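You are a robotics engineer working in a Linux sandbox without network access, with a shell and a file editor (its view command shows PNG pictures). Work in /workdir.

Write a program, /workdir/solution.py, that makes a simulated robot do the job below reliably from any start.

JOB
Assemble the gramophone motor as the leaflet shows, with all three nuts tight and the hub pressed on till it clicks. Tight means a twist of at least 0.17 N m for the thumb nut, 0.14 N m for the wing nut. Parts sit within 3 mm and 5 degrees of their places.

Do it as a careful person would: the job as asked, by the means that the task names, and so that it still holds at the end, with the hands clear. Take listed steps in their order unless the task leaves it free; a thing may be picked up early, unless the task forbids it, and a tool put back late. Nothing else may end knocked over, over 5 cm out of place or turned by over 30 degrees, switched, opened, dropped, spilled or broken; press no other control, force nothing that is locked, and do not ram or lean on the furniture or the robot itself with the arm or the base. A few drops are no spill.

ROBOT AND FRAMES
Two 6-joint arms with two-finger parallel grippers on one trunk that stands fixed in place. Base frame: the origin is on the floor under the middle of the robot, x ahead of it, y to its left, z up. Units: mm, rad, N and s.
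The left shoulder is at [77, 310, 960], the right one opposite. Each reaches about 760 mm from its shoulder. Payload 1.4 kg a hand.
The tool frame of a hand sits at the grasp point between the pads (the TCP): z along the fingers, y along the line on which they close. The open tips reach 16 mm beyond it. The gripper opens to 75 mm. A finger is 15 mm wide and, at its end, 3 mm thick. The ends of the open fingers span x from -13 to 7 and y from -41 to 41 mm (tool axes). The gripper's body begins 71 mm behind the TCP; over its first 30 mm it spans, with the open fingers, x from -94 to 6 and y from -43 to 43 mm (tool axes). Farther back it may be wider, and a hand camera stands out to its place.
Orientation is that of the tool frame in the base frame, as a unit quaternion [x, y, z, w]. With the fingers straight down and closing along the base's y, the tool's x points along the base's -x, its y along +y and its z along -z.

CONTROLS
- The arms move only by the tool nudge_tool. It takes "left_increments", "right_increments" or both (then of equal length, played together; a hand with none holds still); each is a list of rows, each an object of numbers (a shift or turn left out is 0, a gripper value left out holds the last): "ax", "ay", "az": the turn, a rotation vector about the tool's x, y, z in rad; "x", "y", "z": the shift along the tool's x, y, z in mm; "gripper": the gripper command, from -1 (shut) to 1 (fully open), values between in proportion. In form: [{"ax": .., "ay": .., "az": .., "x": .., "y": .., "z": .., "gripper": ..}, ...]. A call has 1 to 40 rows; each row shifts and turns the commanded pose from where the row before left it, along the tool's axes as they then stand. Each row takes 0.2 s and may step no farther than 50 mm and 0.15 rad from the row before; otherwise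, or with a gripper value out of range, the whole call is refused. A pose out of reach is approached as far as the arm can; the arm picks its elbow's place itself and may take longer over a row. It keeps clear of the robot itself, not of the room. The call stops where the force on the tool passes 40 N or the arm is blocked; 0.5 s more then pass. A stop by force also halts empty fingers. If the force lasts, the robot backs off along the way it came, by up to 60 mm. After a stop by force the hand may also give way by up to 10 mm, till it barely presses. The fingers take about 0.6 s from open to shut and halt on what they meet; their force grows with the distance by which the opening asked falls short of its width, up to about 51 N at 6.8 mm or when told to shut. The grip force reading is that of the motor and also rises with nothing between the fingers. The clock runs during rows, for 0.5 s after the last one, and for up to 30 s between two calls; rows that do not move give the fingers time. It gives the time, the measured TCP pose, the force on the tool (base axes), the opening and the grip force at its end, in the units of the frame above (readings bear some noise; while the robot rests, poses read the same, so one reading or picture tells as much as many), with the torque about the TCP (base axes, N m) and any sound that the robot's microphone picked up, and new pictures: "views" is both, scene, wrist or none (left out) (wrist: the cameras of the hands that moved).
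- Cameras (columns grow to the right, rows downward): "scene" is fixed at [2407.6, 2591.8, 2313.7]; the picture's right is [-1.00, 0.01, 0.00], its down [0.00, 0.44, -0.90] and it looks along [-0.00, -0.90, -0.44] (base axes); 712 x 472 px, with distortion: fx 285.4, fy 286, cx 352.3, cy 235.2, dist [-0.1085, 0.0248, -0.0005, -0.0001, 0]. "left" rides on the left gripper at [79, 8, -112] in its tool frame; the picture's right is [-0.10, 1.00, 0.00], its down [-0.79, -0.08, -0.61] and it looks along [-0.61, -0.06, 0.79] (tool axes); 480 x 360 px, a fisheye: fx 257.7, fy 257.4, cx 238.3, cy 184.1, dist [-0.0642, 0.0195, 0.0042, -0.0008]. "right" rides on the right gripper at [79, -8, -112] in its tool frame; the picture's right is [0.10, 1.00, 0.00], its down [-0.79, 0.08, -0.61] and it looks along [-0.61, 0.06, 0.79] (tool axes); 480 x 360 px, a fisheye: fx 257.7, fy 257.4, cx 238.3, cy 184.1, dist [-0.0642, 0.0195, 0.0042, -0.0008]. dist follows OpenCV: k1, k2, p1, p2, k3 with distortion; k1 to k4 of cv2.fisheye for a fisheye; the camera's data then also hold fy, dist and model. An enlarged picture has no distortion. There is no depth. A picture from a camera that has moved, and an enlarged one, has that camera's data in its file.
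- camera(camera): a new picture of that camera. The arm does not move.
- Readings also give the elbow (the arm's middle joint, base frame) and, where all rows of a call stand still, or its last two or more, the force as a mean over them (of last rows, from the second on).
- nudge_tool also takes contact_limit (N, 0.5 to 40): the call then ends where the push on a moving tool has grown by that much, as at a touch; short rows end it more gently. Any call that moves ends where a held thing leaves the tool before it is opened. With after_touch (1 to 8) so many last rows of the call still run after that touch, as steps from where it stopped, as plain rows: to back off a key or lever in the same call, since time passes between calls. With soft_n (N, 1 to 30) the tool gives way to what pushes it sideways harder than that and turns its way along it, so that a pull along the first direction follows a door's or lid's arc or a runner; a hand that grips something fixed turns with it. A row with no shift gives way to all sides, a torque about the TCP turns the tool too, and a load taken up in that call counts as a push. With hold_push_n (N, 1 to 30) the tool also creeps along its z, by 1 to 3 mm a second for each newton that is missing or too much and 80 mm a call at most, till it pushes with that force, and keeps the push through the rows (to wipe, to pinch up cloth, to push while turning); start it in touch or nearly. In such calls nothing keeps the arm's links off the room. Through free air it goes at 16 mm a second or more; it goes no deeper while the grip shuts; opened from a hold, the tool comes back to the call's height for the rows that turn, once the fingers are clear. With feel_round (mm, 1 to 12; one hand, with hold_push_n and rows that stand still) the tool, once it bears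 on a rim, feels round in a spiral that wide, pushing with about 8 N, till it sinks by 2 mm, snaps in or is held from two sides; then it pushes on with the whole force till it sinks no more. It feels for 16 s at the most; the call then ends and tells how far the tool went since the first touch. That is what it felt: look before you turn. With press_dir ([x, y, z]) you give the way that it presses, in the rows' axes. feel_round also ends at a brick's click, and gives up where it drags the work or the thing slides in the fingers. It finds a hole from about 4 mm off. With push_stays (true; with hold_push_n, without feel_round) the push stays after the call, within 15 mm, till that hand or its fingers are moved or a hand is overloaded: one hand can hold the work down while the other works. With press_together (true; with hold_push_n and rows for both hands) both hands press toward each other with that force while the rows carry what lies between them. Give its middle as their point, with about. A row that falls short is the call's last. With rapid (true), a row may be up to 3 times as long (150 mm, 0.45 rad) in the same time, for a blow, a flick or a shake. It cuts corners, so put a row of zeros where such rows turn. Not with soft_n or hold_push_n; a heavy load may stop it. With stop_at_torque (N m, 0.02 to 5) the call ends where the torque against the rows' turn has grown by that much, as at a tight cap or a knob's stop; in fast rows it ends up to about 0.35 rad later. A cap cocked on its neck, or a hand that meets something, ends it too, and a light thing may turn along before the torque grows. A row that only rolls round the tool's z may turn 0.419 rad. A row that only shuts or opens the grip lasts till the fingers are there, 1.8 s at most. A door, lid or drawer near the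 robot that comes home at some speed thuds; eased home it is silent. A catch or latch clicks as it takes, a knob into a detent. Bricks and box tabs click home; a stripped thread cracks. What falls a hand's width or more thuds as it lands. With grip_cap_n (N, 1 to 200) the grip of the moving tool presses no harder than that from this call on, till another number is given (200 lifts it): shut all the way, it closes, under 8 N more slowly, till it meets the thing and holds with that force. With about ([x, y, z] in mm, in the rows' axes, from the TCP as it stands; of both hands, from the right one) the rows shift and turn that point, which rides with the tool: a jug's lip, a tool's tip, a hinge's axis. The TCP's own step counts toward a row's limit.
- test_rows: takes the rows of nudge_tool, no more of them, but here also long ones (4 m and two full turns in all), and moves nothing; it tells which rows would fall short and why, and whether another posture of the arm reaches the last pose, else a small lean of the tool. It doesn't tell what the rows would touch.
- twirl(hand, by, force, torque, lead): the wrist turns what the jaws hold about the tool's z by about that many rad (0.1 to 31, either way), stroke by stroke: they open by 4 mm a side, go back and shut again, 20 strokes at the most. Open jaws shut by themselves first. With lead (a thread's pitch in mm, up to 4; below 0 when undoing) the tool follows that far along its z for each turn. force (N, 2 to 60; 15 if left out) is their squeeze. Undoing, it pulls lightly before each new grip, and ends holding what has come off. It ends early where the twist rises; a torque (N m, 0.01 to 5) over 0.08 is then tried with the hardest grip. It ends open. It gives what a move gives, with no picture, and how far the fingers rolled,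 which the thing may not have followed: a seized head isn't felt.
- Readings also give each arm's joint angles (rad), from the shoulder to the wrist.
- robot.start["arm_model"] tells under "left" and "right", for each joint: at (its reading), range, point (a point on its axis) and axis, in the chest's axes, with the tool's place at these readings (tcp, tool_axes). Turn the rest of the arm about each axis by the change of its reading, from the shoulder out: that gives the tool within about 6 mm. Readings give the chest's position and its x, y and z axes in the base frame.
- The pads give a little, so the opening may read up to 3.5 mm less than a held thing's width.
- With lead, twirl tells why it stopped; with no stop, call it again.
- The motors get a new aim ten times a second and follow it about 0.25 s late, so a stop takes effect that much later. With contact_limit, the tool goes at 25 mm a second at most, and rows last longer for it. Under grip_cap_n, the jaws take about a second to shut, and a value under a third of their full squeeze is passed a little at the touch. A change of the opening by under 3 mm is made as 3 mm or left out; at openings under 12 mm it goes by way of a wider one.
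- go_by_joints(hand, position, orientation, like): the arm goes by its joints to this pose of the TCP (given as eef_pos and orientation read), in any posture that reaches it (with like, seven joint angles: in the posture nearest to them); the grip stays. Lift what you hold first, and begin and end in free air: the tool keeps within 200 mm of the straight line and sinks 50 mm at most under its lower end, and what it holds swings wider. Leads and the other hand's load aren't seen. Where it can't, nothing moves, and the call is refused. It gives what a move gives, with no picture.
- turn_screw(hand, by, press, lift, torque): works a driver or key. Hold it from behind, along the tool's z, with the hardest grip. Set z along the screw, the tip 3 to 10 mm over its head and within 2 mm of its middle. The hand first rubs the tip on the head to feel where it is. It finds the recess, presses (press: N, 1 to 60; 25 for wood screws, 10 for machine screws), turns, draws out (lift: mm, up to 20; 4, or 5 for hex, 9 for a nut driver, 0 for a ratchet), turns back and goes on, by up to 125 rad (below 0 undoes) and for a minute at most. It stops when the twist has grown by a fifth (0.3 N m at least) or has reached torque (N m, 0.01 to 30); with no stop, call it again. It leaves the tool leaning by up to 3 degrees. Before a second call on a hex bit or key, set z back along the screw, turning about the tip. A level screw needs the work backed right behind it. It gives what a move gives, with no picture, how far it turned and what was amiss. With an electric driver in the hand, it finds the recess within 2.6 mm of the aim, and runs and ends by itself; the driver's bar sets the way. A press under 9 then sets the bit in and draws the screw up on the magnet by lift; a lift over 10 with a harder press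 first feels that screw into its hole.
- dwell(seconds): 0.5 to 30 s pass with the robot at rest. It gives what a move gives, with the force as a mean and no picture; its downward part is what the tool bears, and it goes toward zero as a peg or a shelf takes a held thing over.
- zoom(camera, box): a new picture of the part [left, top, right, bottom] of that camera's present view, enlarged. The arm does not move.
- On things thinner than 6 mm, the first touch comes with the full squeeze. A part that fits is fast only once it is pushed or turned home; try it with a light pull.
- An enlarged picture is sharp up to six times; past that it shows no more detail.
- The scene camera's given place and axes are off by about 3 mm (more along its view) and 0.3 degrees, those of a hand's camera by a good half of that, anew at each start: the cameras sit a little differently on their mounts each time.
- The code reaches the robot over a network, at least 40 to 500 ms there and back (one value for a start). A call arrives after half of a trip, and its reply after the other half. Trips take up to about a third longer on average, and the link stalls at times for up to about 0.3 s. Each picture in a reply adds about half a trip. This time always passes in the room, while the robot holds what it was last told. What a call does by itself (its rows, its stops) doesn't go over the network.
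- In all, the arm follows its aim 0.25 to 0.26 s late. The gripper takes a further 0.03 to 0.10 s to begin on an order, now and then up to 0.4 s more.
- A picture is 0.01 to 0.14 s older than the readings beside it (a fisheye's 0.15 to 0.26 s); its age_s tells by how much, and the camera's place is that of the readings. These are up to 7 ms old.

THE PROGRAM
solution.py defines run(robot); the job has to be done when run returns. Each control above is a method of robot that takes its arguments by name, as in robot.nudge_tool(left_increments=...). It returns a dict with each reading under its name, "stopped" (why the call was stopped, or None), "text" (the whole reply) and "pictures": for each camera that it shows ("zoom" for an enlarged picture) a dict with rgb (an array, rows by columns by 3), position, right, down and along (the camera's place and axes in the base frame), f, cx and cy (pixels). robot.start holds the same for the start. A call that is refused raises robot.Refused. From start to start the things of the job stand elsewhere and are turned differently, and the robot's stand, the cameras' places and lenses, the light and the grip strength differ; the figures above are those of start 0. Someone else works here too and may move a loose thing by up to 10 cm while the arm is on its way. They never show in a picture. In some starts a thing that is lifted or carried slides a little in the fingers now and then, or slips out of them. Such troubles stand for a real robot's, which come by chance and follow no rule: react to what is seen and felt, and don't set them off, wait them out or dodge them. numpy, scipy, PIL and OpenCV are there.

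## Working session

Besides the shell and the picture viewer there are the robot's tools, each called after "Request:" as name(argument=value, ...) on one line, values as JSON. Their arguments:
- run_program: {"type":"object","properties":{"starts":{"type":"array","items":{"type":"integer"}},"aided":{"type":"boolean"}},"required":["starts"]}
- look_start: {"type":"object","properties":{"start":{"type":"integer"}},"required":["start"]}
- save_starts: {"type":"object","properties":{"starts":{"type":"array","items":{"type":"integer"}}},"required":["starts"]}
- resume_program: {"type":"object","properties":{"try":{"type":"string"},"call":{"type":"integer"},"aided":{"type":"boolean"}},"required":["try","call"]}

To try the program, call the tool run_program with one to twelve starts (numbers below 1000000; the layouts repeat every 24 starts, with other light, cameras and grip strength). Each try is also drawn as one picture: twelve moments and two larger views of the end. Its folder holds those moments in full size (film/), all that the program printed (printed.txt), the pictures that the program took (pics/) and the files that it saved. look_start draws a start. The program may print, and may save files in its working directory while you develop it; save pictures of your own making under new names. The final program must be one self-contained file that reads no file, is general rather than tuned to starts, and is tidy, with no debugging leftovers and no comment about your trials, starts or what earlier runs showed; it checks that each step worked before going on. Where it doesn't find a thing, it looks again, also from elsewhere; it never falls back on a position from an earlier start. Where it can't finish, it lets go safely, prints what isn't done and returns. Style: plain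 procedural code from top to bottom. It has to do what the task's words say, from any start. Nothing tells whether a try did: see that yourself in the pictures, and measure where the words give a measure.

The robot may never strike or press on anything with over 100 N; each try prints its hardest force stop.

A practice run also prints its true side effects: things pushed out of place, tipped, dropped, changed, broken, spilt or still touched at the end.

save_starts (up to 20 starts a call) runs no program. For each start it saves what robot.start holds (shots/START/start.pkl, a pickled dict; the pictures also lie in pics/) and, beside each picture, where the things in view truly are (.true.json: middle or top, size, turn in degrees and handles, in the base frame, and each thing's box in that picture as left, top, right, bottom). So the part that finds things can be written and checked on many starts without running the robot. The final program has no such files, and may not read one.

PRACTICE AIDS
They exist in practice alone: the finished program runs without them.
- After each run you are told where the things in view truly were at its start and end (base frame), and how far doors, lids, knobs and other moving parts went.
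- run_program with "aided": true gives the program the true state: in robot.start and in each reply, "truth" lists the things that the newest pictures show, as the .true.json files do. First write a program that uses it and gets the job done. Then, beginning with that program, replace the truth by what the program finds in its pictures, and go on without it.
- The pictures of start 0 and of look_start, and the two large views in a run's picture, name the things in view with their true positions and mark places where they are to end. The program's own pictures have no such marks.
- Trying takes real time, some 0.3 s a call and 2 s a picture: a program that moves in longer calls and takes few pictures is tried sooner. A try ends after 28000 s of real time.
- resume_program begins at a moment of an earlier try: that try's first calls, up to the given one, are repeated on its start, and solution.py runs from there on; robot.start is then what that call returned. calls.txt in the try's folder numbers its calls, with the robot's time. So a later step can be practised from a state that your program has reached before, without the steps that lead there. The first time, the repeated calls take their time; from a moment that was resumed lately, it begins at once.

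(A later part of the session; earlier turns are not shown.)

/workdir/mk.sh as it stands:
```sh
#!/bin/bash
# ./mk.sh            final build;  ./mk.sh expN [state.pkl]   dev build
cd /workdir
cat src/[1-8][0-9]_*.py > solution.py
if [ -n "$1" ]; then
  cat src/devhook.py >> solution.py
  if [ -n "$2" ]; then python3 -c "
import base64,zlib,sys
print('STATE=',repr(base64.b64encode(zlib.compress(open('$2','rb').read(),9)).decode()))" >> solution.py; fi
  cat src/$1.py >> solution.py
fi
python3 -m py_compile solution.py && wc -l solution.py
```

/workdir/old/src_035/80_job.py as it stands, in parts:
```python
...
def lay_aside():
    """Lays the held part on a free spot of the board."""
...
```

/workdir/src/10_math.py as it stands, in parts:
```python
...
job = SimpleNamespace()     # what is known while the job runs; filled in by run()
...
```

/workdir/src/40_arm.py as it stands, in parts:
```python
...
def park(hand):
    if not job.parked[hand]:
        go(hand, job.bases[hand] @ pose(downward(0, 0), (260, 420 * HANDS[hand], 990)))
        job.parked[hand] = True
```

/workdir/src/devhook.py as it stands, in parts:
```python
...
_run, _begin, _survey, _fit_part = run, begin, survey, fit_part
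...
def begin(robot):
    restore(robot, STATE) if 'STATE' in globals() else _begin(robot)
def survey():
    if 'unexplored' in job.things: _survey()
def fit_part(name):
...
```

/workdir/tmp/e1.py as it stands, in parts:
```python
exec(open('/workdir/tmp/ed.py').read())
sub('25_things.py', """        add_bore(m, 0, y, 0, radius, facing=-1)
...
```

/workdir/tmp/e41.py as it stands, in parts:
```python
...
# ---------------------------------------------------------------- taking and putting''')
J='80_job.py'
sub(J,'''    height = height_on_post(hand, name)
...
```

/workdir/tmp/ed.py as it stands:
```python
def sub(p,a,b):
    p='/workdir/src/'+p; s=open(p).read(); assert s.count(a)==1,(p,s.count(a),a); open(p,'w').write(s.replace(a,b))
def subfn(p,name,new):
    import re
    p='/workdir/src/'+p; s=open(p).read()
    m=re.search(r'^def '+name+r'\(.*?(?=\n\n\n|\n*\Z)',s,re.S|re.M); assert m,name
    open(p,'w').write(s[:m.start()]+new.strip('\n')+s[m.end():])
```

```bash
cd /workdir && cat src/devhook.py src/full.py; cat tmp/sum.py
```

```text
# ======== DEV HOOK ========
import pickle, time, os, sys, traceback
np.set_printoptions(precision=2, suppress=True, linewidth=200)
DEV = SimpleNamespace(calls=0, moves=[], n=0, t0=time.time(), last=None, pics=[], truth={}, origin=None, view=None, sim=0.0, result=None)
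def note_truth(rep):
    tr = rep.get('truth')
    if not tr: return
    tr = tr['things'] if isinstance(tr, dict) else tr
    for t in tr:
        if t['name'] == 'motor bed': DEV.origin = np.array([t['centre'][0], t['centre'][1], 752.0])
    DEV.truth_now = tr
TRUE_NAMES = {'barrel': 'spring barrel', 'spindle': 'turntable spindle', 'brake': 'speed brake', 'left pillar': 'pillar', 'right pillar': 'pillar', 'bridge': 'motor bridge',
              'left thumb nut': 'thumb nut', 'right thumb nut': 'thumb nut', 'ratchet': 'ratchet wheel', 'hub': 'turntable hub'}
def true_text(name, T):
    if DEV.origin is None or T is None: return ''
    c = middle_of(job.things[name].solid, T)
    ts = [t for t in DEV.truth_now if t['name'] == TRUE_NAMES.get(name, name)]
    if not ts: return 'TRUE unseen'
    t = min(ts, key=lambda t: np.linalg.norm(t['centre'] - DEV.origin - c))
    return f"TRUE {t['centre'] - DEV.origin} d {(t['centre'] - DEV.origin - c).round(0)} yaw {t['yaw']} tilt {t['tilt']}"
def pose_text(name, T=None):
    T = job.things[name].pose if T is None else T
    if T is None: return 'None'
    return f"{middle_of(job.things[name].solid, T).round(1)} head {heading(T)/DEG:.0f} tilt {angle_between(T[:3,2],UP)/DEG:.0f} " + true_text(name, T)
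class Spy:
    def __init__(s, r): s.r = r; s.start = r.start; s.Refused = r.Refused; DEV.truth_now = []; note_truth(r.start)
    def __getattr__(s, name):
        def f(**k):
            DEV.calls += 1; t = time.time(); rep = getattr(s.r, name)(**k); DEV.last = rep; DEV.sim += time.time() - t; note_truth(rep)
            if name not in ('zoom', 'camera', 'test_rows'):
                DEV.moves.append(dict(call=DEV.calls, name=name, args=k, rep={a: b for a, b in rep.items() if a not in ('pictures', 'truth')}))
                if rep.get('stopped'): say('STOPPED', rep['stopped'])
                if rep.get('heard'): say('HEARD', rep['heard'])
            return rep
        return f
def say(*a):
    print(f"[{DEV.calls} t={job.reading['clock']:.0f} r={time.time()-DEV.t0:.0f}/{DEV.sim:.0f}]", *a, flush=True)
def overlay(view, items, text='', k=2, blockers=(), marks=()):
    k = 1 if view.rgb.shape[1] > 1000 else k
    im = cv2.resize((255 * (view.rgb[:, :, ::-1] / 255.) ** 0.75).astype(np.uint8), None, fx=k, fy=k, interpolation=cv2.INTER_CUBIC)
    for i, (m, T) in enumerate(items):
        e = outline(view, m, T, [o for j, o in enumerate(items) if j != i] + list(blockers), spacing=4)
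        if not len(e): continue
        for p, w in zip(in_picture(view, e, T)[0], matches(view, e, T, 1.3)[2]):
            cv2.circle(im, tuple(np.round(((p + 0.5) * k - 0.5) * 8).astype(int)), 9, (0, 255, 0) if w > 0.3 else (255, 0, 255), -1, cv2.LINE_AA, 3)
    for i, p in enumerate(marks): cv2.circle(im, tuple(np.round(project(view, p) * k).astype(int)), 14, (0, 255, 255), 1, cv2.LINE_AA)
    im = np.ascontiguousarray(im[::-1, ::-1]); DEV.n += 1
    cv2.putText(im, f'{DEV.n} c{DEV.calls} {text}', (5, 32), 0, 1.1, (0, 0, 255), 2)
    cv2.imwrite(f'ov_{DEV.n:03d}.jpg', im, [cv2.IMWRITE_JPEG_QUALITY, 80]); DEV.pics[-1]['ov'] = DEV.n; return DEV.n
def mm_deg(x): return np.asarray(x) * [1, 1, 1, 1 / DEG, 1 / DEG, 1 / DEG]
_note_sight = note_sight
def note_sight(view, f, rounds=1):
    n = overlay(view, [(assembly(), f.pose)], 'bed')
    _note_sight(view, f, rounds)
    h, q, cam, piv, w = job.sights[-1]
    say(f'ov{n} sight {h} score {f.score:.2f} off', mm_deg(untwist(f.pose, f.pivot)).round(1), 'resid', mm_deg(untwist(true_camera(h, q, estimate(h)) @ inv(cam), piv)).round(1))
_hand_view = hand_view
def hand_view(hand, picture, rgb, f, centre):
    v = DEV.view = _hand_view(hand, picture, rgb, f, centre)
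    DEV.pics.append(dict(call=DEV.calls, hand=hand, wide=rgb.shape[1] > 1000, f=f, centre=centre, camera=v.camera, tool=v.tool, joints=v.joints, gap=gap_of(hand),
                         poses={n: (t.pose, t.fixed) for n, t in job.things.items()}, held=job.held and dict(vars(job.held)), truth=DEV.truth_now))
    return v
def checkpoint(tag):
    job.dev_calls, job.dev_origin = DEV.calls, DEV.origin
    pickle.dump({k: v for k, v in vars(job).items() if k not in ('robot', 'reading')}, open(f'state_{DEV.calls:04d}_{tag.replace(" ", "_")}.pkl', 'wb'))
    say('checkpoint', tag); dump()
def restore(robot, blob):
    import base64, zlib
    vars(job).update(pickle.loads(zlib.decompress(base64.b64decode(blob)))); job.robot = robot; DEV.calls = job.dev_calls; DEV.origin = job.dev_origin
    job.reading = robot.start; job.clicked = getattr(job, 'clicked', False)
    fresh = {**make_parts(), **make_stands()}
    for n, t in fresh.items():
        t.pose, t.fixed = job.things[n].pose, job.things[n].fixed
        if hasattr(t, 'load'): t.load = job.things[n].load
    job.things.update(fresh); job.things['bed'].solid = make_bed()
def dump():
    pickle.dump(dict(moves=DEV.moves, pics=DEV.pics), open('log.pkl', 'wb'))
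def slack(h): return (aim_for(h, tool_pose(h)) - job.aims[h])[2, 3]
def F(h): return np.array(job.reading[h+'_ft_force'])
def wrapfn(name, after):
    g = globals()
    if name not in g: return
    f = g[name]
    def w(*a, **k):
        r = f(*a, **k); after(r, *a, **k); return r
    g[name] = w
def _after_steer(r, h, goal, drop=0.0, **k):
    say(f'    steer drop {drop:.1f} miss', mm_deg(miss_of(h, goal)).round(1), f'z {tool_pose(h)[2,3]:.1f} slack {slack(h):.1f} Fz {F(h)[2]}')
wrapfn('steer', _after_steer)
_fit = fit
def fit(views, m, T, *a, **k):
    r = _fit(views, m, T, *a, **k); DEV.fit = (views[0], m, k.get('prior') if k.get('prior') is not None else T, r, k.get('blockers', ())); return r
_tfit = thorough_fit
def thorough_fit(views, m, T, *a, **k):
    r = _tfit(views, m, T, *a, **k); DEV.fit = (views[0], m, k.get('prior') if k.get('prior') is not None else T, r, k.get('blockers', ())); return r
def score_at(v, m, T, bl=()):
    e = outline_in_phase(v, m, T, bl)
    return (matches(v, e, T, 1.3)[2] @ e[:, CREASE]) / (e[:, CREASE].sum() + 10) if len(e) else 0
def lag_weight(h):
    q = reading_joints(h); th = job.things[job.held.name]; p = middle_of(th.solid, job.held.pose)
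    z = np.array([apply(forward(h, q + dq), p)[2] for dq in np.vstack([np.zeros(6), 1e-5 * np.eye(6)])]); g = (z[1:] - z[0]) / 1e-5 / STIFFNESS
    lag = backward(h, job.aims[h]) - q; w = 1 / np.array([3, 8, 8, 8, 4, 4]) ** 2
    return (g * w) @ lag / ((g * w) @ g)
def _after_travel(r, h, goal, *a, **k):
    say('  travel', h, 'miss', mm_deg(miss_of(h, goal)).round(1), 'gap', gap_of(h), f'weight {lag_weight(h):.1f}' if job.held else '')
wrapfn('travel', _after_travel)
def _after_take(r, name, mv):
    say('  took', name, r, 'gap', gap_of(mv.hand), 'grip force', job.reading[mv.hand + '_gripper_force'])
wrapfn('take', _after_take)
def _show(tag):
    def after(res, *a, **k):
        v, m, T, r, bl = DEV.fit; names = [x for x in a if isinstance(x, str)]
        n = overlay(v, [(m, r.pose)], tag + ' ' + ' '.join(names), blockers=bl)
        say(f'  ov{n}', tag, *names, f'score {r.score:.2f}/{r.total:.0f} moved', mm_deg(untwist(r.pose @ inv(T), r.pivot)).round(1), pose_text(names[1]) if tag == 'refit' else '')
    return after
for _n in ('refit', 'bed_offset'): wrapfn(_n, _show(_n))
_refit_held = refit_held
def refit_held(*a, **k):
    before = job.held.pose; res = _refit_held(*a, **k); m = job.things[job.held.name].solid; v = in_tool_frame(DEV.view)
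    n = overlay(v, [(m, job.held.pose)], 'held ' + job.held.name)
    say(f'  ov{n} held', job.held.name, res, f'score {score_at(v, m, job.held.pose):.2f} moved', mm_deg(untwist(job.held.pose @ inv(before), np.array([0, 0, 10.]))).round(1), 'gap', gap_of(job.held.hand), pose_text(job.held.name, DEV.view.tool @ job.held.pose))
    return res
_recognise = recognise
def recognise(*a, **k):
    DEV.result = _recognise(*a, **k); return DEV.result
def _after_identify(res, hand, names, spot, *a, **k):
    r = DEV.result
    n = overlay(DEV.view, [(job.things[r.name].solid, r.pose)] if r else [], f'id {r and r.name} {r and round(r.merit, 2)}')
    say(f'  ov{n} identify', hand, names if len(names) < 3 else len(names), spot, '->', res is not None, f'({r.name} merit {r.merit:.2f} score {r.score:.2f} {pose_text(r.name, r.pose)})' if r else '')
wrapfn('identify', _after_identify)
def _after_spots(res, view, on_plates):
    n = overlay(view, [(t.solid, t.pose) for k, t in job.things.items() if t.pose is not None and k not in ('board', 'unexplored')], 'spots', marks=res[:12])
    say(f'ov{n} spots', [tuple(map(int, p[:2])) for p in res[:12]])
wrapfn('odd_spots', _after_spots)
def _after_stand(res, name):
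    v, m, T, r, bl = DEV.fit
    say(f'ov{overlay(v, [(m, r.pose)], name)} stand', name, res, f'score {r.score:.2f}', pose_text(name))
wrapfn('find_stand', _after_stand)
def _after_height(res, hand, name):
    th = job.things[name]; place = DEV.bed @ th.pose; bl = blockers_of(name)
    say(f'  ov{overlay(DEV.view, [(th.solid, place)], "height " + name, blockers=bl)} HEIGHT', name, res and round(res, 1), f'score {score_at(DEV.view, th.solid, place, bl):.2f}', pose_text(name))
wrapfn('height_on_post', _after_height)
wrapfn('bed_offset', lambda r, *a, **k: setattr(DEV, 'bed', r))
def _after_plan(mv, name):
    if mv is None: return say('PLAN', name, 'NONE', pose_text(name))
    lean = lambda T: round(np.degrees(np.arctan2(-(T @ mv.grip)[2, 0], -(T @ mv.grip)[2, 2])))
    say('PLAN', name, mv.hand, f'cost {mv.cost:.1f} leans', lean(mv.start), lean(mv.goal), 'from', middle_of(job.things[name].solid, mv.start), f'w{mv.width:.0f} to', f'SLIDE {(mv.goal-mv.start)[:2,3]}' if mv.squeeze < 100 else 'SEAT' if mv.rest is None else pose_text(name, mv.rest).split('TRUE')[0])
wrapfn('plan_move', _after_plan)
wrapfn('plan_turning', lambda p, name: say('TURN', name, p.hand, f'reach {p.reach/DEG:.0f}'))
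def _after_swing(res, plan, end, step, gap, **k):
    h = plan.hand; goal = swung_to(plan, plan.angle)
    say(f'    swing to {end/DEG:.0f} at {plan.angle/DEG:.0f} gap {gap:.1f}/{gap_of(h)} grip {job.reading[h+"_gripper_force"]} stop {res} miss', mm_deg(miss_of(h, goal)).round(1), 'Tz', job.reading[h + '_wrist_torque'][2], 'Fz', F(h)[2], 'lead', plan.lead.round(1))
wrapfn('swing', _after_swing)
wrapfn('wiggle', lambda r, h, *a: say(f'    wiggled z {tool_pose(h)[2,3]:.1f} slack {slack(h):.1f}'))
wrapfn('lower', lambda r, *a: say(f'  lowered, height {r:.1f}'))
wrapfn('touch_down', lambda r, *a: say('  touch_down', r, 'goal', a[0][:3,3]))
wrapfn('press_home', lambda r: say('  pressed', job.clicked, F(job.held.hand)))
wrapfn('after_slip', lambda r, name, mv: say('AFTER SLIP', name, r))
def before(name, fn):
    g = globals()
    if name not in g: return
    f = g[name]
    def w(*a, **k):
        fn(*a, **k); return f(*a, **k)
    g[name] = w
before('find_again', lambda name, point: (say('FIND', name, point), setattr(DEV, 'since', DEV.calls)))
def _cap(view, on_plates):
    if on_plates and DEV.calls - DEV.since > 90: raise Stuck('dev cap on search')
before('odd_spots', _cap)
wrapfn('ease', lambda r, h: say(f'    eased {r:.1f}') if job.held and job.held.name in ('wing nut', 'pawl') else None)
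before('drag', lambda name, *a: say('RAKE', name, pose_text(name)))
wrapfn('plan_drag', lambda p, name: say('  drag plan', p and (p.hand, p.way, p.cost, p.tool[:3, 2], p.tool[:3, 0])))
wrapfn('drag', lambda r, name: say('  dragged', pose_text(name)))
before('lay_aside', lambda *a: say('ASIDE', job.held.name))
wrapfn('survey', lambda r: checkpoint('survey'))
wrapfn('calibrate', lambda r, h: checkpoint('cal_' + h))
wrapfn('fit_part', lambda r, name: checkpoint(name))
_run, _begin, _survey, _fit_part = run, begin, survey, fit_part
def run(robot):
    try:
        _run(Spy(robot))
    except Exception:
        traceback.print_exc(file=sys.stdout)
    finally:
        dump()
def begin(robot):
    restore(robot, STATE) if 'STATE' in globals() else _begin(robot)
def survey():
    if 'unexplored' in job.things: _survey()
def fit_part(name):
    if job.things[name].fixed: return
    try:
        _fit_part(name)
    except Stuck as e:
        if name not in ('pawl', 'ratchet', 'wing nut', 'left thumb nut', 'right thumb nut'): raise
        print('SKIPPED', name, e)
        if job.held is not None: lay_aside()
    if name == globals().get('LAST'): raise Stuck('dev stop')

import sys,re,glob
for d in sorted(sum([glob.glob(f'/workdir/runs/{a}*') for a in sys.argv[1:]],[])):
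    out=[]; cur=''; last=''
    for l in open(d+'/printed.txt'):
        m=re.match(r'\[(\d+) t=(\d+) r=(\d+)/\d+\]\s*(.*)',l)
        if not m:
            out.append(cur+' !! '+l.strip()[:110]); cur=''; continue
        c,t,r,x=m.groups(); last=f'c{c} t{t} r{r}'
        if x.startswith('PLAN'):
            g=re.search(r'(left|right) cost (\S+) leans (\S+) (\S+)',x)
            cur+=(f' {g[1][0]}({g[3]},{g[4]}){"" if "SEAT" in x else "S"}' if g else ' NONE')
        elif x.startswith('touch_down'): cur+='+' if 'True' in x else '-'
        elif x.startswith('took') and 'False' in x: cur+='x'
        elif 'left the tool' in x: cur+=' SLIP'
        elif x.startswith('DROP'): cur+=' DROP'
        elif x.startswith('RAKE'): cur+=' RAKE'
        elif x.startswith('FIND'): cur+=' FIND'
        elif x.startswith('wiggled'): cur+='w'
        elif 'HEIGHT' in x: cur+=' h'+re.search(r'HEIGHT [a-z ]+? (-?[\d.]+|None)',x)[1]
        elif x.startswith('checkpoint'):
            n=x.split(' ',1)[1]
            if not n.startswith('cal'): out.append(f'{n.replace("left ","L").replace("right ","R")[:6]}@{c}{cur}')
            cur=''
    print(d.split('/')[-1],last,'\n  ',' | '.join(out),cur)
```

```bash
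cd /workdir && cat tmp/ed.py; awk 'length>120{print FILENAME":"FNR": "length}' src/[1-8][0-9]_*.py | tr '\n' ' '; python3 -m pyflakes --version; python3 -m pycodestyle --version; python3 -m flake8 --version
```

```text
def sub(p,a,b):
    p='/workdir/src/'+p; s=open(p).read(); assert s.count(a)==1,(p,s.count(a),a); open(p,'w').write(s.replace(a,b))
def subfn(p,name,new):
    import re
    p='/workdir/src/'+p; s=open(p).read()
    m=re.search(r'^def '+name+r'\(.*?(?=\n\n\n|\n*\Z)',s,re.S|re.M); assert m,name
    open(p,'w').write(s[:m.start()]+new.strip('\n')+s[m.end():])
src/25_things.py:95: 122 src/40_arm.py:292: 129 src/40_arm.py:377: 131 src/50_survey.py:76: 121 src/55_finding.py:54: 129 src/55_finding.py:56: 130 src/55_finding.py:64: 122 src/55_finding.py:173: 121 src/55_finding.py:179: 123 src/55_finding.py:220: 123 src/55_finding.py:225: 121 src/55_finding.py:261: 121 src/55_finding.py:267: 122 src/55_finding.py:289: 125 src/55_finding.py:302: 122 src/60_grips.py:37: 124 src/60_grips.py:39: 123 src/60_grips.py:48: 125 src/60_grips.py:57: 133 src/60_grips.py:61: 134 src/60_grips.py:66: 123 src/60_grips.py:71: 134 src/60_grips.py:82: 127 src/60_grips.py:109: 128 src/60_grips.py:182: 122 src/60_grips.py:186: 123 src/60_grips.py:187: 125 src/60_grips.py:227: 122 src/60_grips.py:251: 124 src/60_grips.py:333: 121 src/70_handling.py:56: 123 src/70_handling.py:59: 136 src/70_handling.py:61: 137 src/70_handling.py:80: 122 src/70_handling.py:133: 123 
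python3.13: No module named pyflakes
python3.13: No module named pycodestyle
python3.13: No module named flake8
```

```bash
cd /workdir && python3 - <<'E'
exec(open('/workdir/tmp/ed.py').read())
subfn('80_job.py','run','''
def run(robot):
    begin(robot)
    try:
        survey()
        for name in job.parts:
            fit_part(name)
        print('The motor is assembled.')
    except Exception as trouble:        # whatever it is, the hands have to be cleared
        print('Stopped:', repr(trouble))
        print('Not done:', ', '.join(name for name in job.parts if not job.things[name].fixed))
    for last_step in [lay_aside] * (job.held is not None) + [lambda: park('left'), lambda: park('right')]:
        try:
            last_step()
        except (Stuck, Slipped, robot.Refused) as trouble:
            job.held = None
            print('While clearing the hands:', trouble)
''')
sub('devhook.py','''        if job.held is not None: lay_aside()
''','''        if job.held is not None: lay_aside()
    except Exception:
        traceback.print_exc(file=sys.stdout); raise
''')
sub('devhook.py','''    if 'unexplored' in job.things: _survey()
''','''    try:
        if 'unexplored' in job.things: _survey()
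    except Exception:
        traceback.print_exc(file=sys.stdout); raise
''')
E
./mk.sh full; df -h /workdir | tail -1; du -sh runs
```

```text
2707 solution.py
/dev/vda        252G   13G   69G  16% /
11G	runs
```

Request:
run_program(starts=[189,190,191,185,174,175,178,168,169,170,171,172], aided=true)

```text
start 189: the program ran to its end; ended at 1138 s after 766 calls; force stops 0; side effects: none; picture: runs/050_start189/film.png
truly, at the start (base frame, mm): spring barrel middle [577.0, 148.0, 768.0], turned 17.0 degrees; second wheel middle [570.0, -220.0, 788.0], turned -90.0 degrees; turntable spindle middle [570.0, -370.0, 805.0], turned -90.0 degrees; governor middle [570.0, -300.0, 789.0], turned -90.0 degrees; speed brake middle [497.0, -360.0, 790.0], turned -90.0 degrees; pillar middle [490.0, -235.0, 791.0], turned -90.0 degrees; pillar middle [490.0, -295.0, 791.0], turned -90.0 degrees; motor bridge middle [475.0, 233.0, 771.0], turned -90.0 degrees; pawl middle [310.0, -72.0, 745.0], turned -99.0 degrees; ratchet wheel middle [576.0, 282.0, 756.0], turned 28.0 degrees; thumb nut middle [412.0, -250.0, 759.0], turned 44.0 degrees; thumb nut middle [358.0, -280.0, 759.0], turned 156.0 degrees; wing nut middle [291.0, -177.0, 747.0], turned 82.0 degrees; turntable hub middle [620.0, 32.0, 768.0], turned -77.0 degrees; bridge rest middle [475.0, 233.0, 757.0], turned -90.0 degrees; motor bed middle [465.0, -35.0, 804.0], turned -90.0 degrees
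truly, at the end (base frame, mm): spring barrel middle [465.0, 15.0, 786.0], turned -19.0 degrees; second wheel middle [464.0, -30.0, 798.0], turned -32.0 degrees; turntable spindle middle [465.0, -66.0, 813.0], turned -46.0 degrees; governor middle [465.0, -94.0, 799.0], turned -14.0 degrees; speed brake middle [436.0, -94.0, 798.0], turned -90.0 degrees; pillar middle [464.0, 65.0, 799.0], turned -15.0 degrees; pillar middle [464.0, -135.0, 799.0], turned -149.0 degrees; motor bridge middle [465.0, -36.0, 839.0], turned -90.0 degrees; pawl middle [468.0, -11.0, 843.0], turned -89.0 degrees; ratchet wheel middle [465.0, 15.0, 842.0], turned -38.0 degrees; thumb nut middle [465.0, 65.0, 845.0], turned 65.0 degrees; thumb nut middle [465.0, -135.0, 845.0], turned 160.0 degrees; wing nut middle [465.0, 15.0, 857.0], turned -45.0 degrees; turntable hub middle [465.0, -66.0, 861.0], turned -89.0 degrees; peg board middle [529.0, -296.0, 767.0], turned -90.0 degrees; bridge rest middle [475.0, 233.0, 757.0], turned -90.0 degrees
2403]   ov212 bed_offset left score 0.64/922 moved [-1.5 -1.6 -0.1 -0.  -0.6  0.1] 
[740 t=1098 r=2751/2404]   ov213 HEIGHT wing nut 1.0 score 0.59 [  0.6  50.7 105.5] head -135 tilt 0 TRUE [  0.  50. 105.] d [-1. -1. -0.] yaw -45.0 tilt 0
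[740 t=1098 r=2751/2404] checkpoint wing nut
[740 t=1098 r=2751/2404] PLAN hub left cost 2.5 leans 36 35 from [156.16  66.12  16.19] w48 to SEAT
[741 t=1102 r=2754/2406]   travel left miss [-0.8  4.2 -1.4  0.1  0.3  0.4] gap 67.8 
[742 t=1102 r=2755/2406]   ov214 identify left ['hub'] [156.16  66.12  16.19] -> True (hub merit 0.53 score 0.53 [154.1  69.   15.4] head -33 tilt 0 TRUE [155.  67.  16.] d [ 1. -2.  1.] yaw -77.0 tilt 0)
[744 t=1104 r=2757/2408]   ov215 refit left hub score 0.67/844 moved [ 0.8 -2.9  1.2 -0.2 -0.1  0. ] [154.9  66.1  16.6] head -34 tilt 0 TRUE [155.  67.  16.] d [ 0.  1. -1.] yaw -77.0 tilt 0
[745 t=1106 r=2758/2409]     steer drop 0.0 miss [-0.1 -1.7 -1.2 -0.   0.1  0.3] z 26.2 slack 1.9 Fz -0.3
[746 t=1106 r=2758/2409]     steer drop 0.0 miss [-0.3 -1.2  0.3  0.1 -0.2 -0. ] z 24.7 slack 1.4 Fz -0.2
[747 t=1108 r=2763/2414]   took hub True gap 46.5 grip force 52.9
[749 t=1113 r=2771/2422]   travel left miss [-0.1 -3.9  5.2 -0.6 -0.8  0.2] gap 46.5 weight 1.4
[750 t=1113 r=2771/2422]   ov216 held hub True score 0.59 moved [-0.4  0.2  0.1  0.2  0.4 -0.1] gap 46.5 [ -0.  -27.5 130.6] head -45 tilt 1 TRUE [  0. -27. 130.] d [ 0.  1. -1.] yaw -89.0 tilt 2
[751 t=1113 r=2773/2423]   ov217 bed_offset left score 0.51/1272 moved [-1.7 -0.   1.7 -0.2 -0.5  0.2] 
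[752 t=1115 r=2774/2425]     steer drop 0.0 miss [ 0.1 -0.4  0.7 -0.2 -0.5  0.2] z 139.3 slack -4.5 Fz -1.3
[753 t=1115 r=2775/2426]   ov218 bed_offset left score 0.50/1296 moved [ 0.2 -0.3  0.1  0.1  0.1 -0. ] 
[754 t=1116 r=2777/2427]     steer drop 5.7 miss [ 0.4  0.2  5.   0.1 -0.2  0.2] z 134.3 slack -3.8 Fz -0.6
[755 t=1118 r=2785/2435]     steer drop 7.2 miss [ 1.1  0.4  8.8 -0.1  0.1 -0.1] z 125.4 slack 4.0 Fz -0.6
[755 t=1118 r=2785/2435]   touch_down True goal [ -5.89 -27.26 119.09]
[756 t=1120 r=2792/2442]   lowered, height -0.3
[760 t=1126 r=2826/2476] HEARD snap
[760 t=1128 r=2826/2476]   pressed True [-0.4 -0.2 18.5]
[764 t=1134 r=2843/2493]   ov219 bed_offset left score 0.51/1049 moved [-2.2  0.3  1.6 -0.2 -0.6  0.1] 
[765 t=1134 r=2845/2494]   ov220 HEIGHT hub -1.7 score 0.69 [  1.2 -31.7 108.3] head -45 tilt 0 TRUE [  0. -31. 109.] d [-1.  1.  1.] yaw -89.0 tilt 0
[765 t=1134 r=2845/2494] checkpoint hub
The motor is assembled.

start 190: the program ran to its end; ended at 1208 s after 677 calls; force stops 0; side effects: none; picture: runs/050_start190/film.png
truly, at the start (base frame, mm): spring barrel middle [582.0, 112.0, 768.0], turned 129.0 degrees; second wheel middle [570.0, -220.0, 788.0], turned -90.0 degrees; turntable spindle middle [570.0, -370.0, 805.0], turned -90.0 degrees; governor middle [570.0, -300.0, 789.0], turned -90.0 degrees; speed brake middle [497.0, -360.0, 790.0], turned -90.0 degrees; pillar middle [490.0, -235.0, 791.0], turned -90.0 degrees; pillar middle [490.0, -295.0, 791.0], turned -90.0 degrees; motor bridge middle [475.0, 233.0, 771.0], turned -90.0 degrees; pawl middle [314.0, -244.0, 743.0], turned -71.0 degrees; ratchet wheel middle [637.0, 235.0, 751.0], turned -139.0 degrees; thumb nut middle [312.0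, -23.0, 747.0], turned -179.0 degrees; thumb nut middle [410.0, -259.0, 759.0], turned -45.0 degrees; wing nut middle [314.0, 87.0, 750.0], turned -151.0 degrees; turntable hub middle [609.0, -11.0, 768.0], turned 138.0 degrees; motor bed middle [465.0, -35.0, 804.0], turned -90.0 degrees; repair board middle [475.0, -35.0, 746.0], turned -90.0 degrees
truly, at the end (base frame, mm): spring barrel middle [465.0, 15.0, 786.0], turned 63.0 degrees; second wheel middle [465.0, -31.0, 798.0], turned -32.0 degrees; turntable spindle middle [465.0, -66.0, 813.0], turned -47.0 degrees; governor middle [465.0, -94.0, 799.0], turned -15.0 degrees; speed brake middle [436.0, -94.0, 798.0], turned -90.0 degrees; pillar middle [465.0, 65.0, 799.0], turned -34.0 degrees; pillar middle [465.0, -135.0, 799.0], turned -123.0 degrees; motor bridge middle [465.0, -36.0, 839.0], turned -90.0 degrees; pawl middle [469.0, -12.0, 843.0], turned -90.0 degrees; ratchet wheel middle [465.0, 15.0, 842.0], turned 173.0 degrees; thumb nut middle [465.0, 65.0, 845.0], turned 137.0 degrees; thumb nut middle [465.0, -135.0, 845.0], turned -41.0 degrees; wing nut middle [465.0, 15.0, 857.0], turned 121.0 degrees; turntable hub middle [465.0, -66.0, 861.0], turned 103.0 degrees; peg board middle [529.0, -295.0, 767.0], turned -90.0 degrees; bridge rest middle [475.0, 233.0, 757.0], turned -90.0 degrees
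/2242]   ov189 HEIGHT wing nut 0.9 score 0.58 [  0.4  50.6 105.4] head 31 tilt 0 TRUE [  0.  50. 105.] d [-0. -1. -0.] yaw 121.0 tilt 0
[649 t=1159 r=2648/2242] checkpoint wing nut
[649 t=1159 r=2648/2242] PLAN hub right cost 2.8 leans 40 40 from [145.44  24.97  16.21] w48 to SEAT
[651 t=1168 r=2653/2247]   travel right miss [-0.7  2.3 -0.   0.3 -0.1  0.5] gap 68.0 
[652 t=1168 r=2655/2247]   ov190 identify right ['hub'] [145.44  24.97  16.21] -> True (hub merit 0.61 score 0.64 [147.5  26.5  17. ] head 65 tilt 0 TRUE [144.  24.  16.] d [-3. -3. -1.] yaw 138.0 tilt 0)
[654 t=1171 r=2657/2250]   ov191 refit right hub score 0.68/827 moved [ 4.7 -5.9  2.   0.2 -0.3 -0.1] [152.2  20.6  19. ] head 64 tilt 1 TRUE [144.  24.  16.] d [-8.  3. -3.] yaw 138.0 tilt 0
[655 t=1172 r=2658/2250]     steer drop 0.0 miss [ 1.9 -0.9  0.1 -0.2 -0.2 -0. ] z 26.7 slack 0.9 Fz 1.3
[656 t=1173 r=2659/2251]     steer drop 0.0 miss [-0.1 -0.1 -0.1  0.   0.   0. ] z 26.9 slack 1.1 Fz -0.3
[657 t=1175 r=2664/2257]   took hub True gap 47.0 grip force 57.6
[659 t=1179 r=2672/2265]   travel right miss [ 0.2  2.   5.2  0.2 -0.5  0.1] gap 47.0 weight 0.8
[660 t=1179 r=2673/2266]   ov192 held hub True score 0.61 moved [ 0.4  0.3 -0.  -0.1  0.   0.1] gap 47.0 [ -0.7 -33.3 130.4] head 30 tilt 1 TRUE [ -1. -35. 129.] d [-0. -2. -1.] yaw 103.0 tilt 1
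[661 t=1179 r=2675/2267]   ov193 bed_offset right score 0.54/1393 moved [-1.4  0.8  2.   0.1 -0.3 -0. ] 
[662 t=1182 r=2677/2269]     steer drop 0.0 miss [-0.6  0.5  1.1  0.3 -0.4 -0.1] z 140.1 slack -4.7 Fz -1.2
[663 t=1182 r=2678/2270]   ov194 bed_offset right score 0.54/1386 moved [ 0.  0.  0. -0. -0.  0.] 
[664 t=1183 r=2680/2271]     steer drop 5.4 miss [-0.3  0.1  3.5 -0.2  0.2 -0.1] z 136.5 slack -2.7 Fz -1.8
[665 t=1185 r=2686/2278]     steer drop 8.3 miss [ 0.5  1.1  8.  -0.1  0.2  0.1] z 128.5 slack 6.8 Fz 0.0
[666 t=1187 r=2694/2285]     steer drop 0.0 miss [ 0.3 -0.4  3.2  0.1 -0.   0.2] z 125.3 slack 12.6 Fz -0.3
[666 t=1187 r=2694/2285]   touch_down True goal [ -6.07 -33.17 120.16]
[667 t=1189 r=2704/2295]   lowered, height -1.3
[671 t=1196 r=2738/2330] HEARD snap
[671 t=1198 r=2738/2330]   pressed True [ 2.6  1.4 18.1]
[675 t=1204 r=2763/2354]   ov195 bed_offset right score 0.55/1421 moved [-1.3  0.2  1.5  0.1 -0.3 -0.1] 
[676 t=1204 r=2765/2355]   ov196 HEIGHT hub -1.3 score 0.67 [  1.  -30.4 108.7] head 30 tilt 0 TRUE [  0. -31. 109.] d [-1. -1.  0.] yaw 103.0 tilt 0
[676 t=1204 r=2765/2355] checkpoint hub
The motor is assembled.

start 191: the program ran to its end; ended at 964 s after 631 calls; force stops 0; side effects: none; picture: runs/050_start191/film.png
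truly, at the start (base frame, mm): spring barrel middle [582.0, 178.0, 768.0], turned 2.0 degrees; second wheel middle [570.0, -220.0, 788.0], turned -90.0 degrees; turntable spindle middle [570.0, -370.0, 805.0], turned -90.0 degrees; governor middle [570.0, -300.0, 789.0], turned -90.0 degrees; speed brake middle [497.0, -360.0, 790.0], turned -90.0 degrees; pillar middle [490.0, -235.0, 791.0], turned -90.0 degrees; pillar middle [490.0, -295.0, 791.0], turned -90.0 degrees; motor bridge middle [475.0, 233.0, 771.0], turned -90.0 degrees; pawl middle [311.0, 0.0, 745.0], turned 76.0 degrees; ratchet wheel middle [565.0, 255.0, 756.0], turned -90.0 degrees; thumb nut middle [381.0, -217.0, 759.0], turned 80.0 degrees; thumb nut middle [376.0, 128.0, 759.0], turned -50.0 degrees; wing nut middle [344.0, -171.0, 760.0], turned 175.0 degrees; turntable hub middle [580.0, 34.0, 768.0], turned -15.0 degrees; bridge rest middle [475.0, 233.0, 757.0], turned -90.0 degrees; peg board middle [530.0, -295.0, 767.0], turned -90.0 degrees
truly, at the end (base frame, mm): spring barrel middle [465.0, 15.0, 786.0], turned -51.0 degrees; second wheel middle [465.0, -30.0, 798.0], turned 6.0 degrees; turntable spindle middle [465.0, -66.0, 813.0], turned -44.0 degrees; governor middle [465.0, -94.0, 799.0], turned -15.0 degrees; speed brake middle [436.0, -95.0, 798.0], turned -90.0 degrees; pillar middle [465.0, 65.0, 799.0], turned -15.0 degrees; pillar middle [465.0, -135.0, 799.0], turned -118.0 degrees; motor bridge middle [465.0, -35.0, 839.0], turned -90.0 degrees; pawl middle [469.0, -11.0, 843.0], turned -89.0 degrees; ratchet wheel middle [465.0, 15.0, 842.0], turned -158.0 degrees; thumb nut middle [465.0, -135.0, 845.0], turned 79.0 degrees; thumb nut middle [465.0,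 65.0, 845.0], turned -87.0 degrees; wing nut middle [465.0, 15.0, 857.0], turned 136.0 degrees; turntable hub middle [465.0, -66.0, 861.0], turned -20.0 degrees; bridge rest middle [475.0, 233.0, 757.0], turned -90.0 degrees; peg board middle [529.0, -295.0, 767.0], turned -90.0 degrees
3 -0.1] 
[604 t=926 r=2261/1872]   ov189 HEIGHT wing nut 2.2 score 0.63 [  0.9  50.4 106.7] head 46 tilt 0 TRUE [  0.  50. 105.] d [-1. -0. -2.] yaw 136.0 tilt 0
[604 t=926 r=2261/1872] checkpoint wing nut
[604 t=926 r=2261/1872] PLAN hub left cost 2.1 leans 31 30 from [117.61  67.98  16.03] w48 to SEAT
[605 t=930 r=2264/1874]   travel left miss [ 0.   2.2  1.4 -0.2 -0.2  0.6] gap 67.6 
[606 t=930 r=2265/1875]   ov190 identify left ['hub'] [117.61  67.98  16.03] -> True (hub merit 0.60 score 0.60 [117.8  67.9  16.1] head -38 tilt 1 TRUE [115.  69.  16.] d [-3.  1. -0.] yaw -15.0 tilt 0)
[608 t=932 r=2267/1877]   ov191 refit left hub score 0.62/896 moved [-2.6 -1.4  0.4  0.3 -0.2  0.1] [115.2  66.6  16.6] head -40 tilt 1 TRUE [115.  69.  16.] d [-0.  2. -1.] yaw -15.0 tilt 0
[609 t=933 r=2268/1877]     steer drop 0.0 miss [-1.1 -0.6 -2.5  0.4  0.1  0.2] z 27.8 slack 4.8 Fz 1.4
[610 t=934 r=2268/1878]     steer drop 0.0 miss [ 0.5  0.3 -0.1  0.1  0.1 -0.2] z 25.4 slack 4.4 Fz 0.4
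[611 t=936 r=2273/1882]   took hub True gap 46.4 grip force 56.7
[613 t=940 r=2278/1888]   travel left miss [ 2.9 -1.8  4.2 -0.5 -0.6  0.6] gap 46.4 weight 1.1
[614 t=940 r=2279/1888]   ov192 held hub True score 0.61 moved [-0.5 -0.  -0.4 -0.2  0.2  0.1] gap 46.4 [ -3.  -29.6 132.2] head -46 tilt 1 TRUE [ -3. -28. 131.] d [-0.  2. -1.] yaw -20.0 tilt 2
[615 t=940 r=2281/1889]   ov193 bed_offset left score 0.53/971 moved [-1.  -0.4  2.  -0.2 -0.2  0. ] 
[616 t=942 r=2282/1891]     steer drop 0.0 miss [ 0.2  0.3 -1.1 -0.  -0.2  0. ] z 142.0 slack -2.0 Fz 0.6
[617 t=942 r=2283/1891]   ov194 bed_offset left score 0.53/976 moved [-0.1 -0.3  0.1 -0.2 -0.   0.1] 
[618 t=943 r=2284/1893]     steer drop 6.0 miss [-0.8  0.7  2.4  0.1  0.   0.2] z 139.4 slack 1.4 Fz -0.7
[619 t=944 r=2285/1894]     steer drop 4.9 miss [-0.3 -0.4  5.5  0.1  0.   0.2] z 133.9 slack 0.8 Fz -1.2
[620 t=946 r=2291/1899]     steer drop 5.9 miss [-0.6 -1.9  9.8 -0.1  0.2 -0.2] z 124.1 slack 5.2 Fz -0.8
[620 t=946 r=2291/1899]   touch_down True goal [ -4.91 -27.88 119.96]
[621 t=947 r=2297/1906]   lowered, height -0.3
[625 t=952 r=2326/1935] HEARD snap
[625 t=954 r=2326/1935]   pressed True [-1.2  0.7 18.8]
[629 t=960 r=2346/1954]   ov195 bed_offset left score 0.53/1023 moved [-1.3 -0.4  1.6 -0.2 -0.3 -0. ] 
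[630 t=960 r=2347/1955]   ov196 HEIGHT hub -1.8 score 0.67 [  0.7 -31.6 108.2] head -45 tilt 0 TRUE [  0. -31. 109.] d [-1.  1.  1.] yaw -20.0 tilt 0
[630 t=960 r=2347/1955] checkpoint hub
The motor is assembled.

start 185: the program ran to its end; ended at 1097 s after 637 calls; force stops 0; side effects: none; picture: runs/050_start185/film.png
truly, at the start (base frame, mm): spring barrel middle [585.0, 179.0, 768.0], turned 77.0 degrees; second wheel middle [570.0, -220.0, 788.0], turned -90.0 degrees; turntable spindle middle [570.0, -370.0, 805.0], turned -90.0 degrees; governor middle [570.0, -300.0, 789.0], turned -90.0 degrees; speed brake middle [497.0, -360.0, 790.0], turned -90.0 degrees; pillar middle [490.0, -235.0, 791.0], turned -90.0 degrees; pillar middle [490.0, -295.0, 791.0], turned -90.0 degrees; motor bridge middle [475.0, 233.0, 771.0], turned -90.0 degrees; pawl middle [311.0, -191.0, 745.0], turned 150.0 degrees; ratchet wheel middle [638.0, 296.0, 751.0], turned 2.0 degrees; thumb nut middle [313.0, -70.0, 749.0], turned 165.0 degrees; thumb nut middle [315.0, -113.0, 751.0], turned 21.0 degrees; wing nut middle [332.0, -27.0, 760.0], turned -164.0 degrees; turntable hub middle [575.0, 65.0, 768.0], turned -90.0 degrees; bridge rest middle [475.0, 233.0, 757.0], turned -90.0 degrees; peg board middle [530.0, -295.0, 767.0], turned -90.0 degrees
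truly, at the end (base frame, mm): spring barrel middle [464.0, 15.0, 786.0], turned 32.0 degrees; second wheel middle [464.0, -30.0, 798.0], turned -35.0 degrees; turntable spindle middle [465.0, -66.0, 813.0], turned -45.0 degrees; governor middle [464.0, -94.0, 799.0], turned -15.0 degrees; speed brake middle [436.0, -95.0, 798.0], turned -90.0 degrees; pillar middle [465.0, 65.0, 799.0], turned -35.0 degrees; pillar middle [465.0, -136.0, 799.0], turned -173.0 degrees; motor bridge middle [465.0, -35.0, 839.0], turned -90.0 degrees; pawl middle [469.0, -12.0, 843.0], turned -89.0 degrees; ratchet wheel middle [465.0, 15.0, 842.0], turned -57.0 degrees; thumb nut middle [465.0, 65.0, 845.0], turned -109.0 degrees; thumb nut middle [465.0, -135.0, 845.0], turned -121.0 degrees; wing nut middle [465.0, 15.0, 857.0], turned 135.0 degrees; turntable hub middle [464.0, -66.0, 861.0], turned -111.0 degrees; bridge rest middle [475.0, 233.0, 757.0], turned -90.0 degrees; peg board middle [530.0, -295.0, 767.0], turned -90.0 degrees
 -1.  0.] yaw 135.0 tilt 0
[609 t=1053 r=2548/2100] checkpoint wing nut
[609 t=1053 r=2548/2100] PLAN hub left cost 1.8 leans 30 30 from [110.98  99.84  16.02] w48 to SEAT
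[610 t=1057 r=2551/2103]   travel left miss [ 1.5  0.6  1.6 -0.3 -0.2  0.5] gap 67.8 
[611 t=1057 r=2552/2104]   ov193 identify left ['hub'] [110.98  99.84  16.02] -> True (hub merit 0.69 score 0.70 [111.8 100.2  16.6] head -17 tilt 0 TRUE [110. 100.  16.] d [-2. -0. -1.] yaw -90.0 tilt 0)
[613 t=1060 r=2555/2106]   ov194 refit left hub score 0.68/900 moved [-1.5  0.7  0.2  0.3 -0.5 -0. ] [110.2 100.9  16.8] head -24 tilt 1 TRUE [110. 100.  16.] d [-0. -1. -1.] yaw -90.0 tilt 0
[614 t=1062 r=2556/2107]     steer drop 0.0 miss [-1.2  0.8 -1.9  0.1  0.1  0.2] z 27.5 slack 3.1 Fz -0.1
[615 t=1063 r=2557/2108]     steer drop 0.0 miss [-1.  -0.2 -0.2  0.3 -0.2 -0. ] z 25.8 slack 2.9 Fz 0.7
[616 t=1064 r=2561/2112]   took hub True gap 46.7 grip force 59.2
[618 t=1069 r=2568/2119]   travel left miss [ 0.4 -2.   3.7 -0.4 -0.5  0.2] gap 46.7 weight 1.3
[619 t=1069 r=2569/2120]   ov195 held hub True score 0.63 moved [-0.3 -0.  -0.3  0.1  0.  -0.1] gap 46.7 [ -0.5 -28.8 132.2] head -45 tilt 1 TRUE [  0. -28. 131.] d [ 1.  1. -1.] yaw -111.0 tilt 1
[620 t=1069 r=2571/2121]   ov196 bed_offset left score 0.55/971 moved [-1.4 -0.3  2.  -0.2 -0.3 -0. ] 
[621 t=1071 r=2573/2123]     steer drop 0.0 miss [ 0.  -0.2  0.  -0.2 -0.3  0.1] z 141.5 slack -3.1 Fz -2.0
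[622 t=1071 r=2574/2124]   ov197 bed_offset left score 0.55/978 moved [-0.9 -0.8 -0.2  0.   0.  -0.1] 
[623 t=1073 r=2575/2125]     steer drop 6.0 miss [-0.6  0.1  3.3  0.1 -0.   0. ] z 138.2 slack -0.3 Fz -1.5
[624 t=1074 r=2576/2127]     steer drop 3.4 miss [-1.2 -0.3  2.8  0.1  0.1  0. ] z 135.4 slack 0.4 Fz -1.1
[625 t=1074 r=2577/2128]     steer drop 0.6 miss [-0.7 -0.   0.5  0.   0.1 -0. ] z 134.9 slack 0.5 Fz -1.2
[626 t=1076 r=2585/2135]     steer drop 6.6 miss [ 0.5 -0.8 10.2 -0.3  0.2  0.1] z 124.7 slack 5.5 Fz -0.3
[626 t=1076 r=2585/2135]   touch_down True goal [ -4.9  -29.52 120.29]
[627 t=1078 r=2593/2143]   lowered, height -0.5
[631 t=1084 r=2632/2183] HEARD snap
[631 t=1086 r=2632/2183]   pressed True [ 1.4 -2.1 20. ]
[635 t=1092 r=2655/2205]   ov198 bed_offset left score 0.57/1023 moved [-0.4  1.2  1.6 -0.2 -0.3  0.1] 
[636 t=1092 r=2656/2206]   ov199 HEIGHT hub -1.8 score 0.68 [  0.6 -31.8 108.2] head -45 tilt 0 TRUE [ -1. -31. 109.] d [-2.  1.  1.] yaw -111.0 tilt 0
[636 t=1092 r=2656/2206] checkpoint hub
The motor is assembled.

start 174: the program ran to its end; ended at 1251 s after 628 calls; force stops 0; side effects: none; picture: runs/050_start174/film.png
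truly, at the start (base frame, mm): spring barrel middle [574.0, 250.0, 768.0], turned -11.0 degrees; second wheel middle [570.0, -170.0, 788.0], turned -90.0 degrees; turntable spindle middle [570.0, -320.0, 805.0], turned -90.0 degrees; governor middle [570.0, -250.0, 789.0], turned -90.0 degrees; speed brake middle [497.0, -310.0, 790.0], turned -90.0 degrees; pillar middle [490.0, -185.0, 791.0], turned -90.0 degrees; pillar middle [490.0, -245.0, 791.0], turned -90.0 degrees; motor bridge middle [475.0, 283.0, 771.0], turned -90.0 degrees; pawl middle [311.0, 13.0, 743.0], turned -77.0 degrees; ratchet wheel middle [689.0, 275.0, 744.0], turned 91.0 degrees; thumb nut middle [367.0, -255.0, 759.0], turned 0.0 degrees; thumb nut middle [313.0, 177.0, 750.0], turned 157.0 degrees; wing nut middle [371.0, 99.0, 760.0], turned -80.0 degrees; turntable hub middle [581.0, 164.0, 768.0], turned -78.0 degrees; bridge rest middle [475.0, 283.0, 757.0], turned -90.0 degrees; peg board middle [530.0, -245.0, 767.0], turned -90.0 degrees
truly, at the end (base frame, mm): spring barrel middle [465.0, 65.0, 786.0], turned -68.0 degrees; second wheel middle [465.0, 20.0, 798.0], turned -34.0 degrees; turntable spindle middle [465.0, -16.0, 813.0], turned -56.0 degrees; governor middle [465.0, -44.0, 799.0], turned -15.0 degrees; speed brake middle [436.0, -44.0, 798.0], turned -88.0 degrees; pillar middle [465.0, 115.0, 799.0], turned -80.0 degrees; pillar middle [465.0, -86.0, 799.0], turned -161.0 degrees; motor bridge middle [465.0, 15.0, 839.0], turned -90.0 degrees; pawl middle [470.0, 38.0, 843.0], turned -89.0 degrees; ratchet wheel middle [465.0, 65.0, 842.0], turned 26.0 degrees; thumb nut middle [465.0, -85.0, 845.0], turned 17.0 degrees; thumb nut middle [465.0, 115.0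, 845.0], turned 87.0 degrees; wing nut middle [465.0, 65.0, 857.0], turned 134.0 degrees; turntable hub middle [465.0, -16.0, 861.0], turned -110.0 degrees; bridge rest middle [475.0, 283.0, 757.0], turned -90.0 degrees; peg board middle [529.0, -246.0, 767.0], turned -90.0 degrees
. -0.] yaw 134.0 tilt 0
[601 t=1202 r=2664/2278] checkpoint wing nut
[601 t=1202 r=2664/2278] PLAN hub left cost 1.4 leans 20 20 from [117.36 148.47  16.14] w48 to SEAT
[602 t=1207 r=2667/2281]   travel left miss [-0.1  0.9 -2.4  0.1 -0.2  0.4] gap 67.7 
[603 t=1207 r=2669/2282]   ov185 identify left ['hub'] [117.36 148.47  16.14] -> True (hub merit 0.67 score 0.68 [117.8 149.4  15.5] head -13 tilt 1 TRUE [116. 149.  16.] d [-2. -0.  0.] yaw -78.0 tilt 0)
[605 t=1211 r=2672/2285]   ov186 refit left hub score 0.72/866 moved [-1.1  0.2  1.5  0.8  1.1 -0. ] [116.6 149.6  17. ] head -14 tilt 0 TRUE [116. 149.  16.] d [-1. -1. -1.] yaw -78.0 tilt 0
[606 t=1213 r=2673/2286]     steer drop 0.0 miss [-1.3  0.7 -0.9  0.3  0.6 -0. ] z 27.4 slack 1.5 Fz 0.7
[607 t=1215 r=2679/2291]   took hub True gap 46.6 grip force 56.3
[609 t=1221 r=2688/2300]   travel left miss [-0.2 -0.9  4.8 -0.3 -0.7 -0. ] gap 46.6 weight 1.6
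[610 t=1221 r=2689/2302]   ov187 held hub True score 0.56 moved [-0.1 -0.2 -0.2 -0.  -0.1  0. ] gap 46.6 [ -0.2 -29.7 130.7] head -45 tilt 1 TRUE [  0. -29. 130.] d [ 0.  1. -1.] yaw -109.0 tilt 1
[611 t=1221 r=2691/2303]   ov188 bed_offset left score 0.63/1003 moved [-0.7 -0.3  2.  -0.  -0.3 -0.1] 
[612 t=1224 r=2694/2306]     steer drop 0.0 miss [-0.4 -0.5  0.  -0.2 -0.2  0. ] z 143.4 slack -3.9 Fz -2.9
[613 t=1224 r=2695/2307]   ov189 bed_offset left score 0.62/994 moved [-0.1 -0.5  0.1 -0.  -0.  -0. ] 
[614 t=1226 r=2697/2309]     steer drop 6.0 miss [ 0.  -0.7  5.  -0.1  0.   0.2] z 139.4 slack -1.9 Fz -0.6
[615 t=1227 r=2698/2310]     steer drop 2.3 miss [-0.5  0.9  0.3  0.1  0.2  0.2] z 139.0 slack 0.2 Fz -0.3
[616 t=1228 r=2699/2311]     steer drop 2.0 miss [ 1.1 -0.1  4.9 -0.1 -0.1  0.2] z 134.2 slack -2.8 Fz 0.2
[617 t=1230 r=2701/2312]     steer drop 0.3 miss [ 0.3  0.1  0.5  0.1 -0.1 -0.3] z 133.6 slack -3.0 Fz -1.3
[618 t=1232 r=2706/2318]     steer drop 3.1 miss [ 1.  -1.1  5.4 -0.2 -0.3 -0.1] z 128.3 slack 1.4 Fz -2.1
[618 t=1232 r=2706/2318]   touch_down True goal [ -1.72 -30.76 122.56]
[619 t=1233 r=2711/2323]   lowered, height -1.2
[622 t=1238 r=2733/2345] HEARD snap
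[622 t=1239 r=2733/2345]   pressed True [ 0.1 -0.6 16.1]
[626 t=1245 r=2750/2361]   ov190 bed_offset left score 0.62/1021 moved [ 0.3  1.   1.7 -0.  -0.2  0.2] 
[627 t=1245 r=2752/2363]   ov191 HEIGHT hub -2.5 score 0.70 [  1.2 -31.5 107.5] head -45 tilt 1 TRUE [  0. -31. 109.] d [-1.  0.  2.] yaw -110.0 tilt 0
[627 t=1245 r=2752/2363] checkpoint hub
The motor is assembled.

start 175: the program ran to its end; ended at 1103 s after 619 calls; force stops 0; side effects: none; picture: runs/050_start175/film.png
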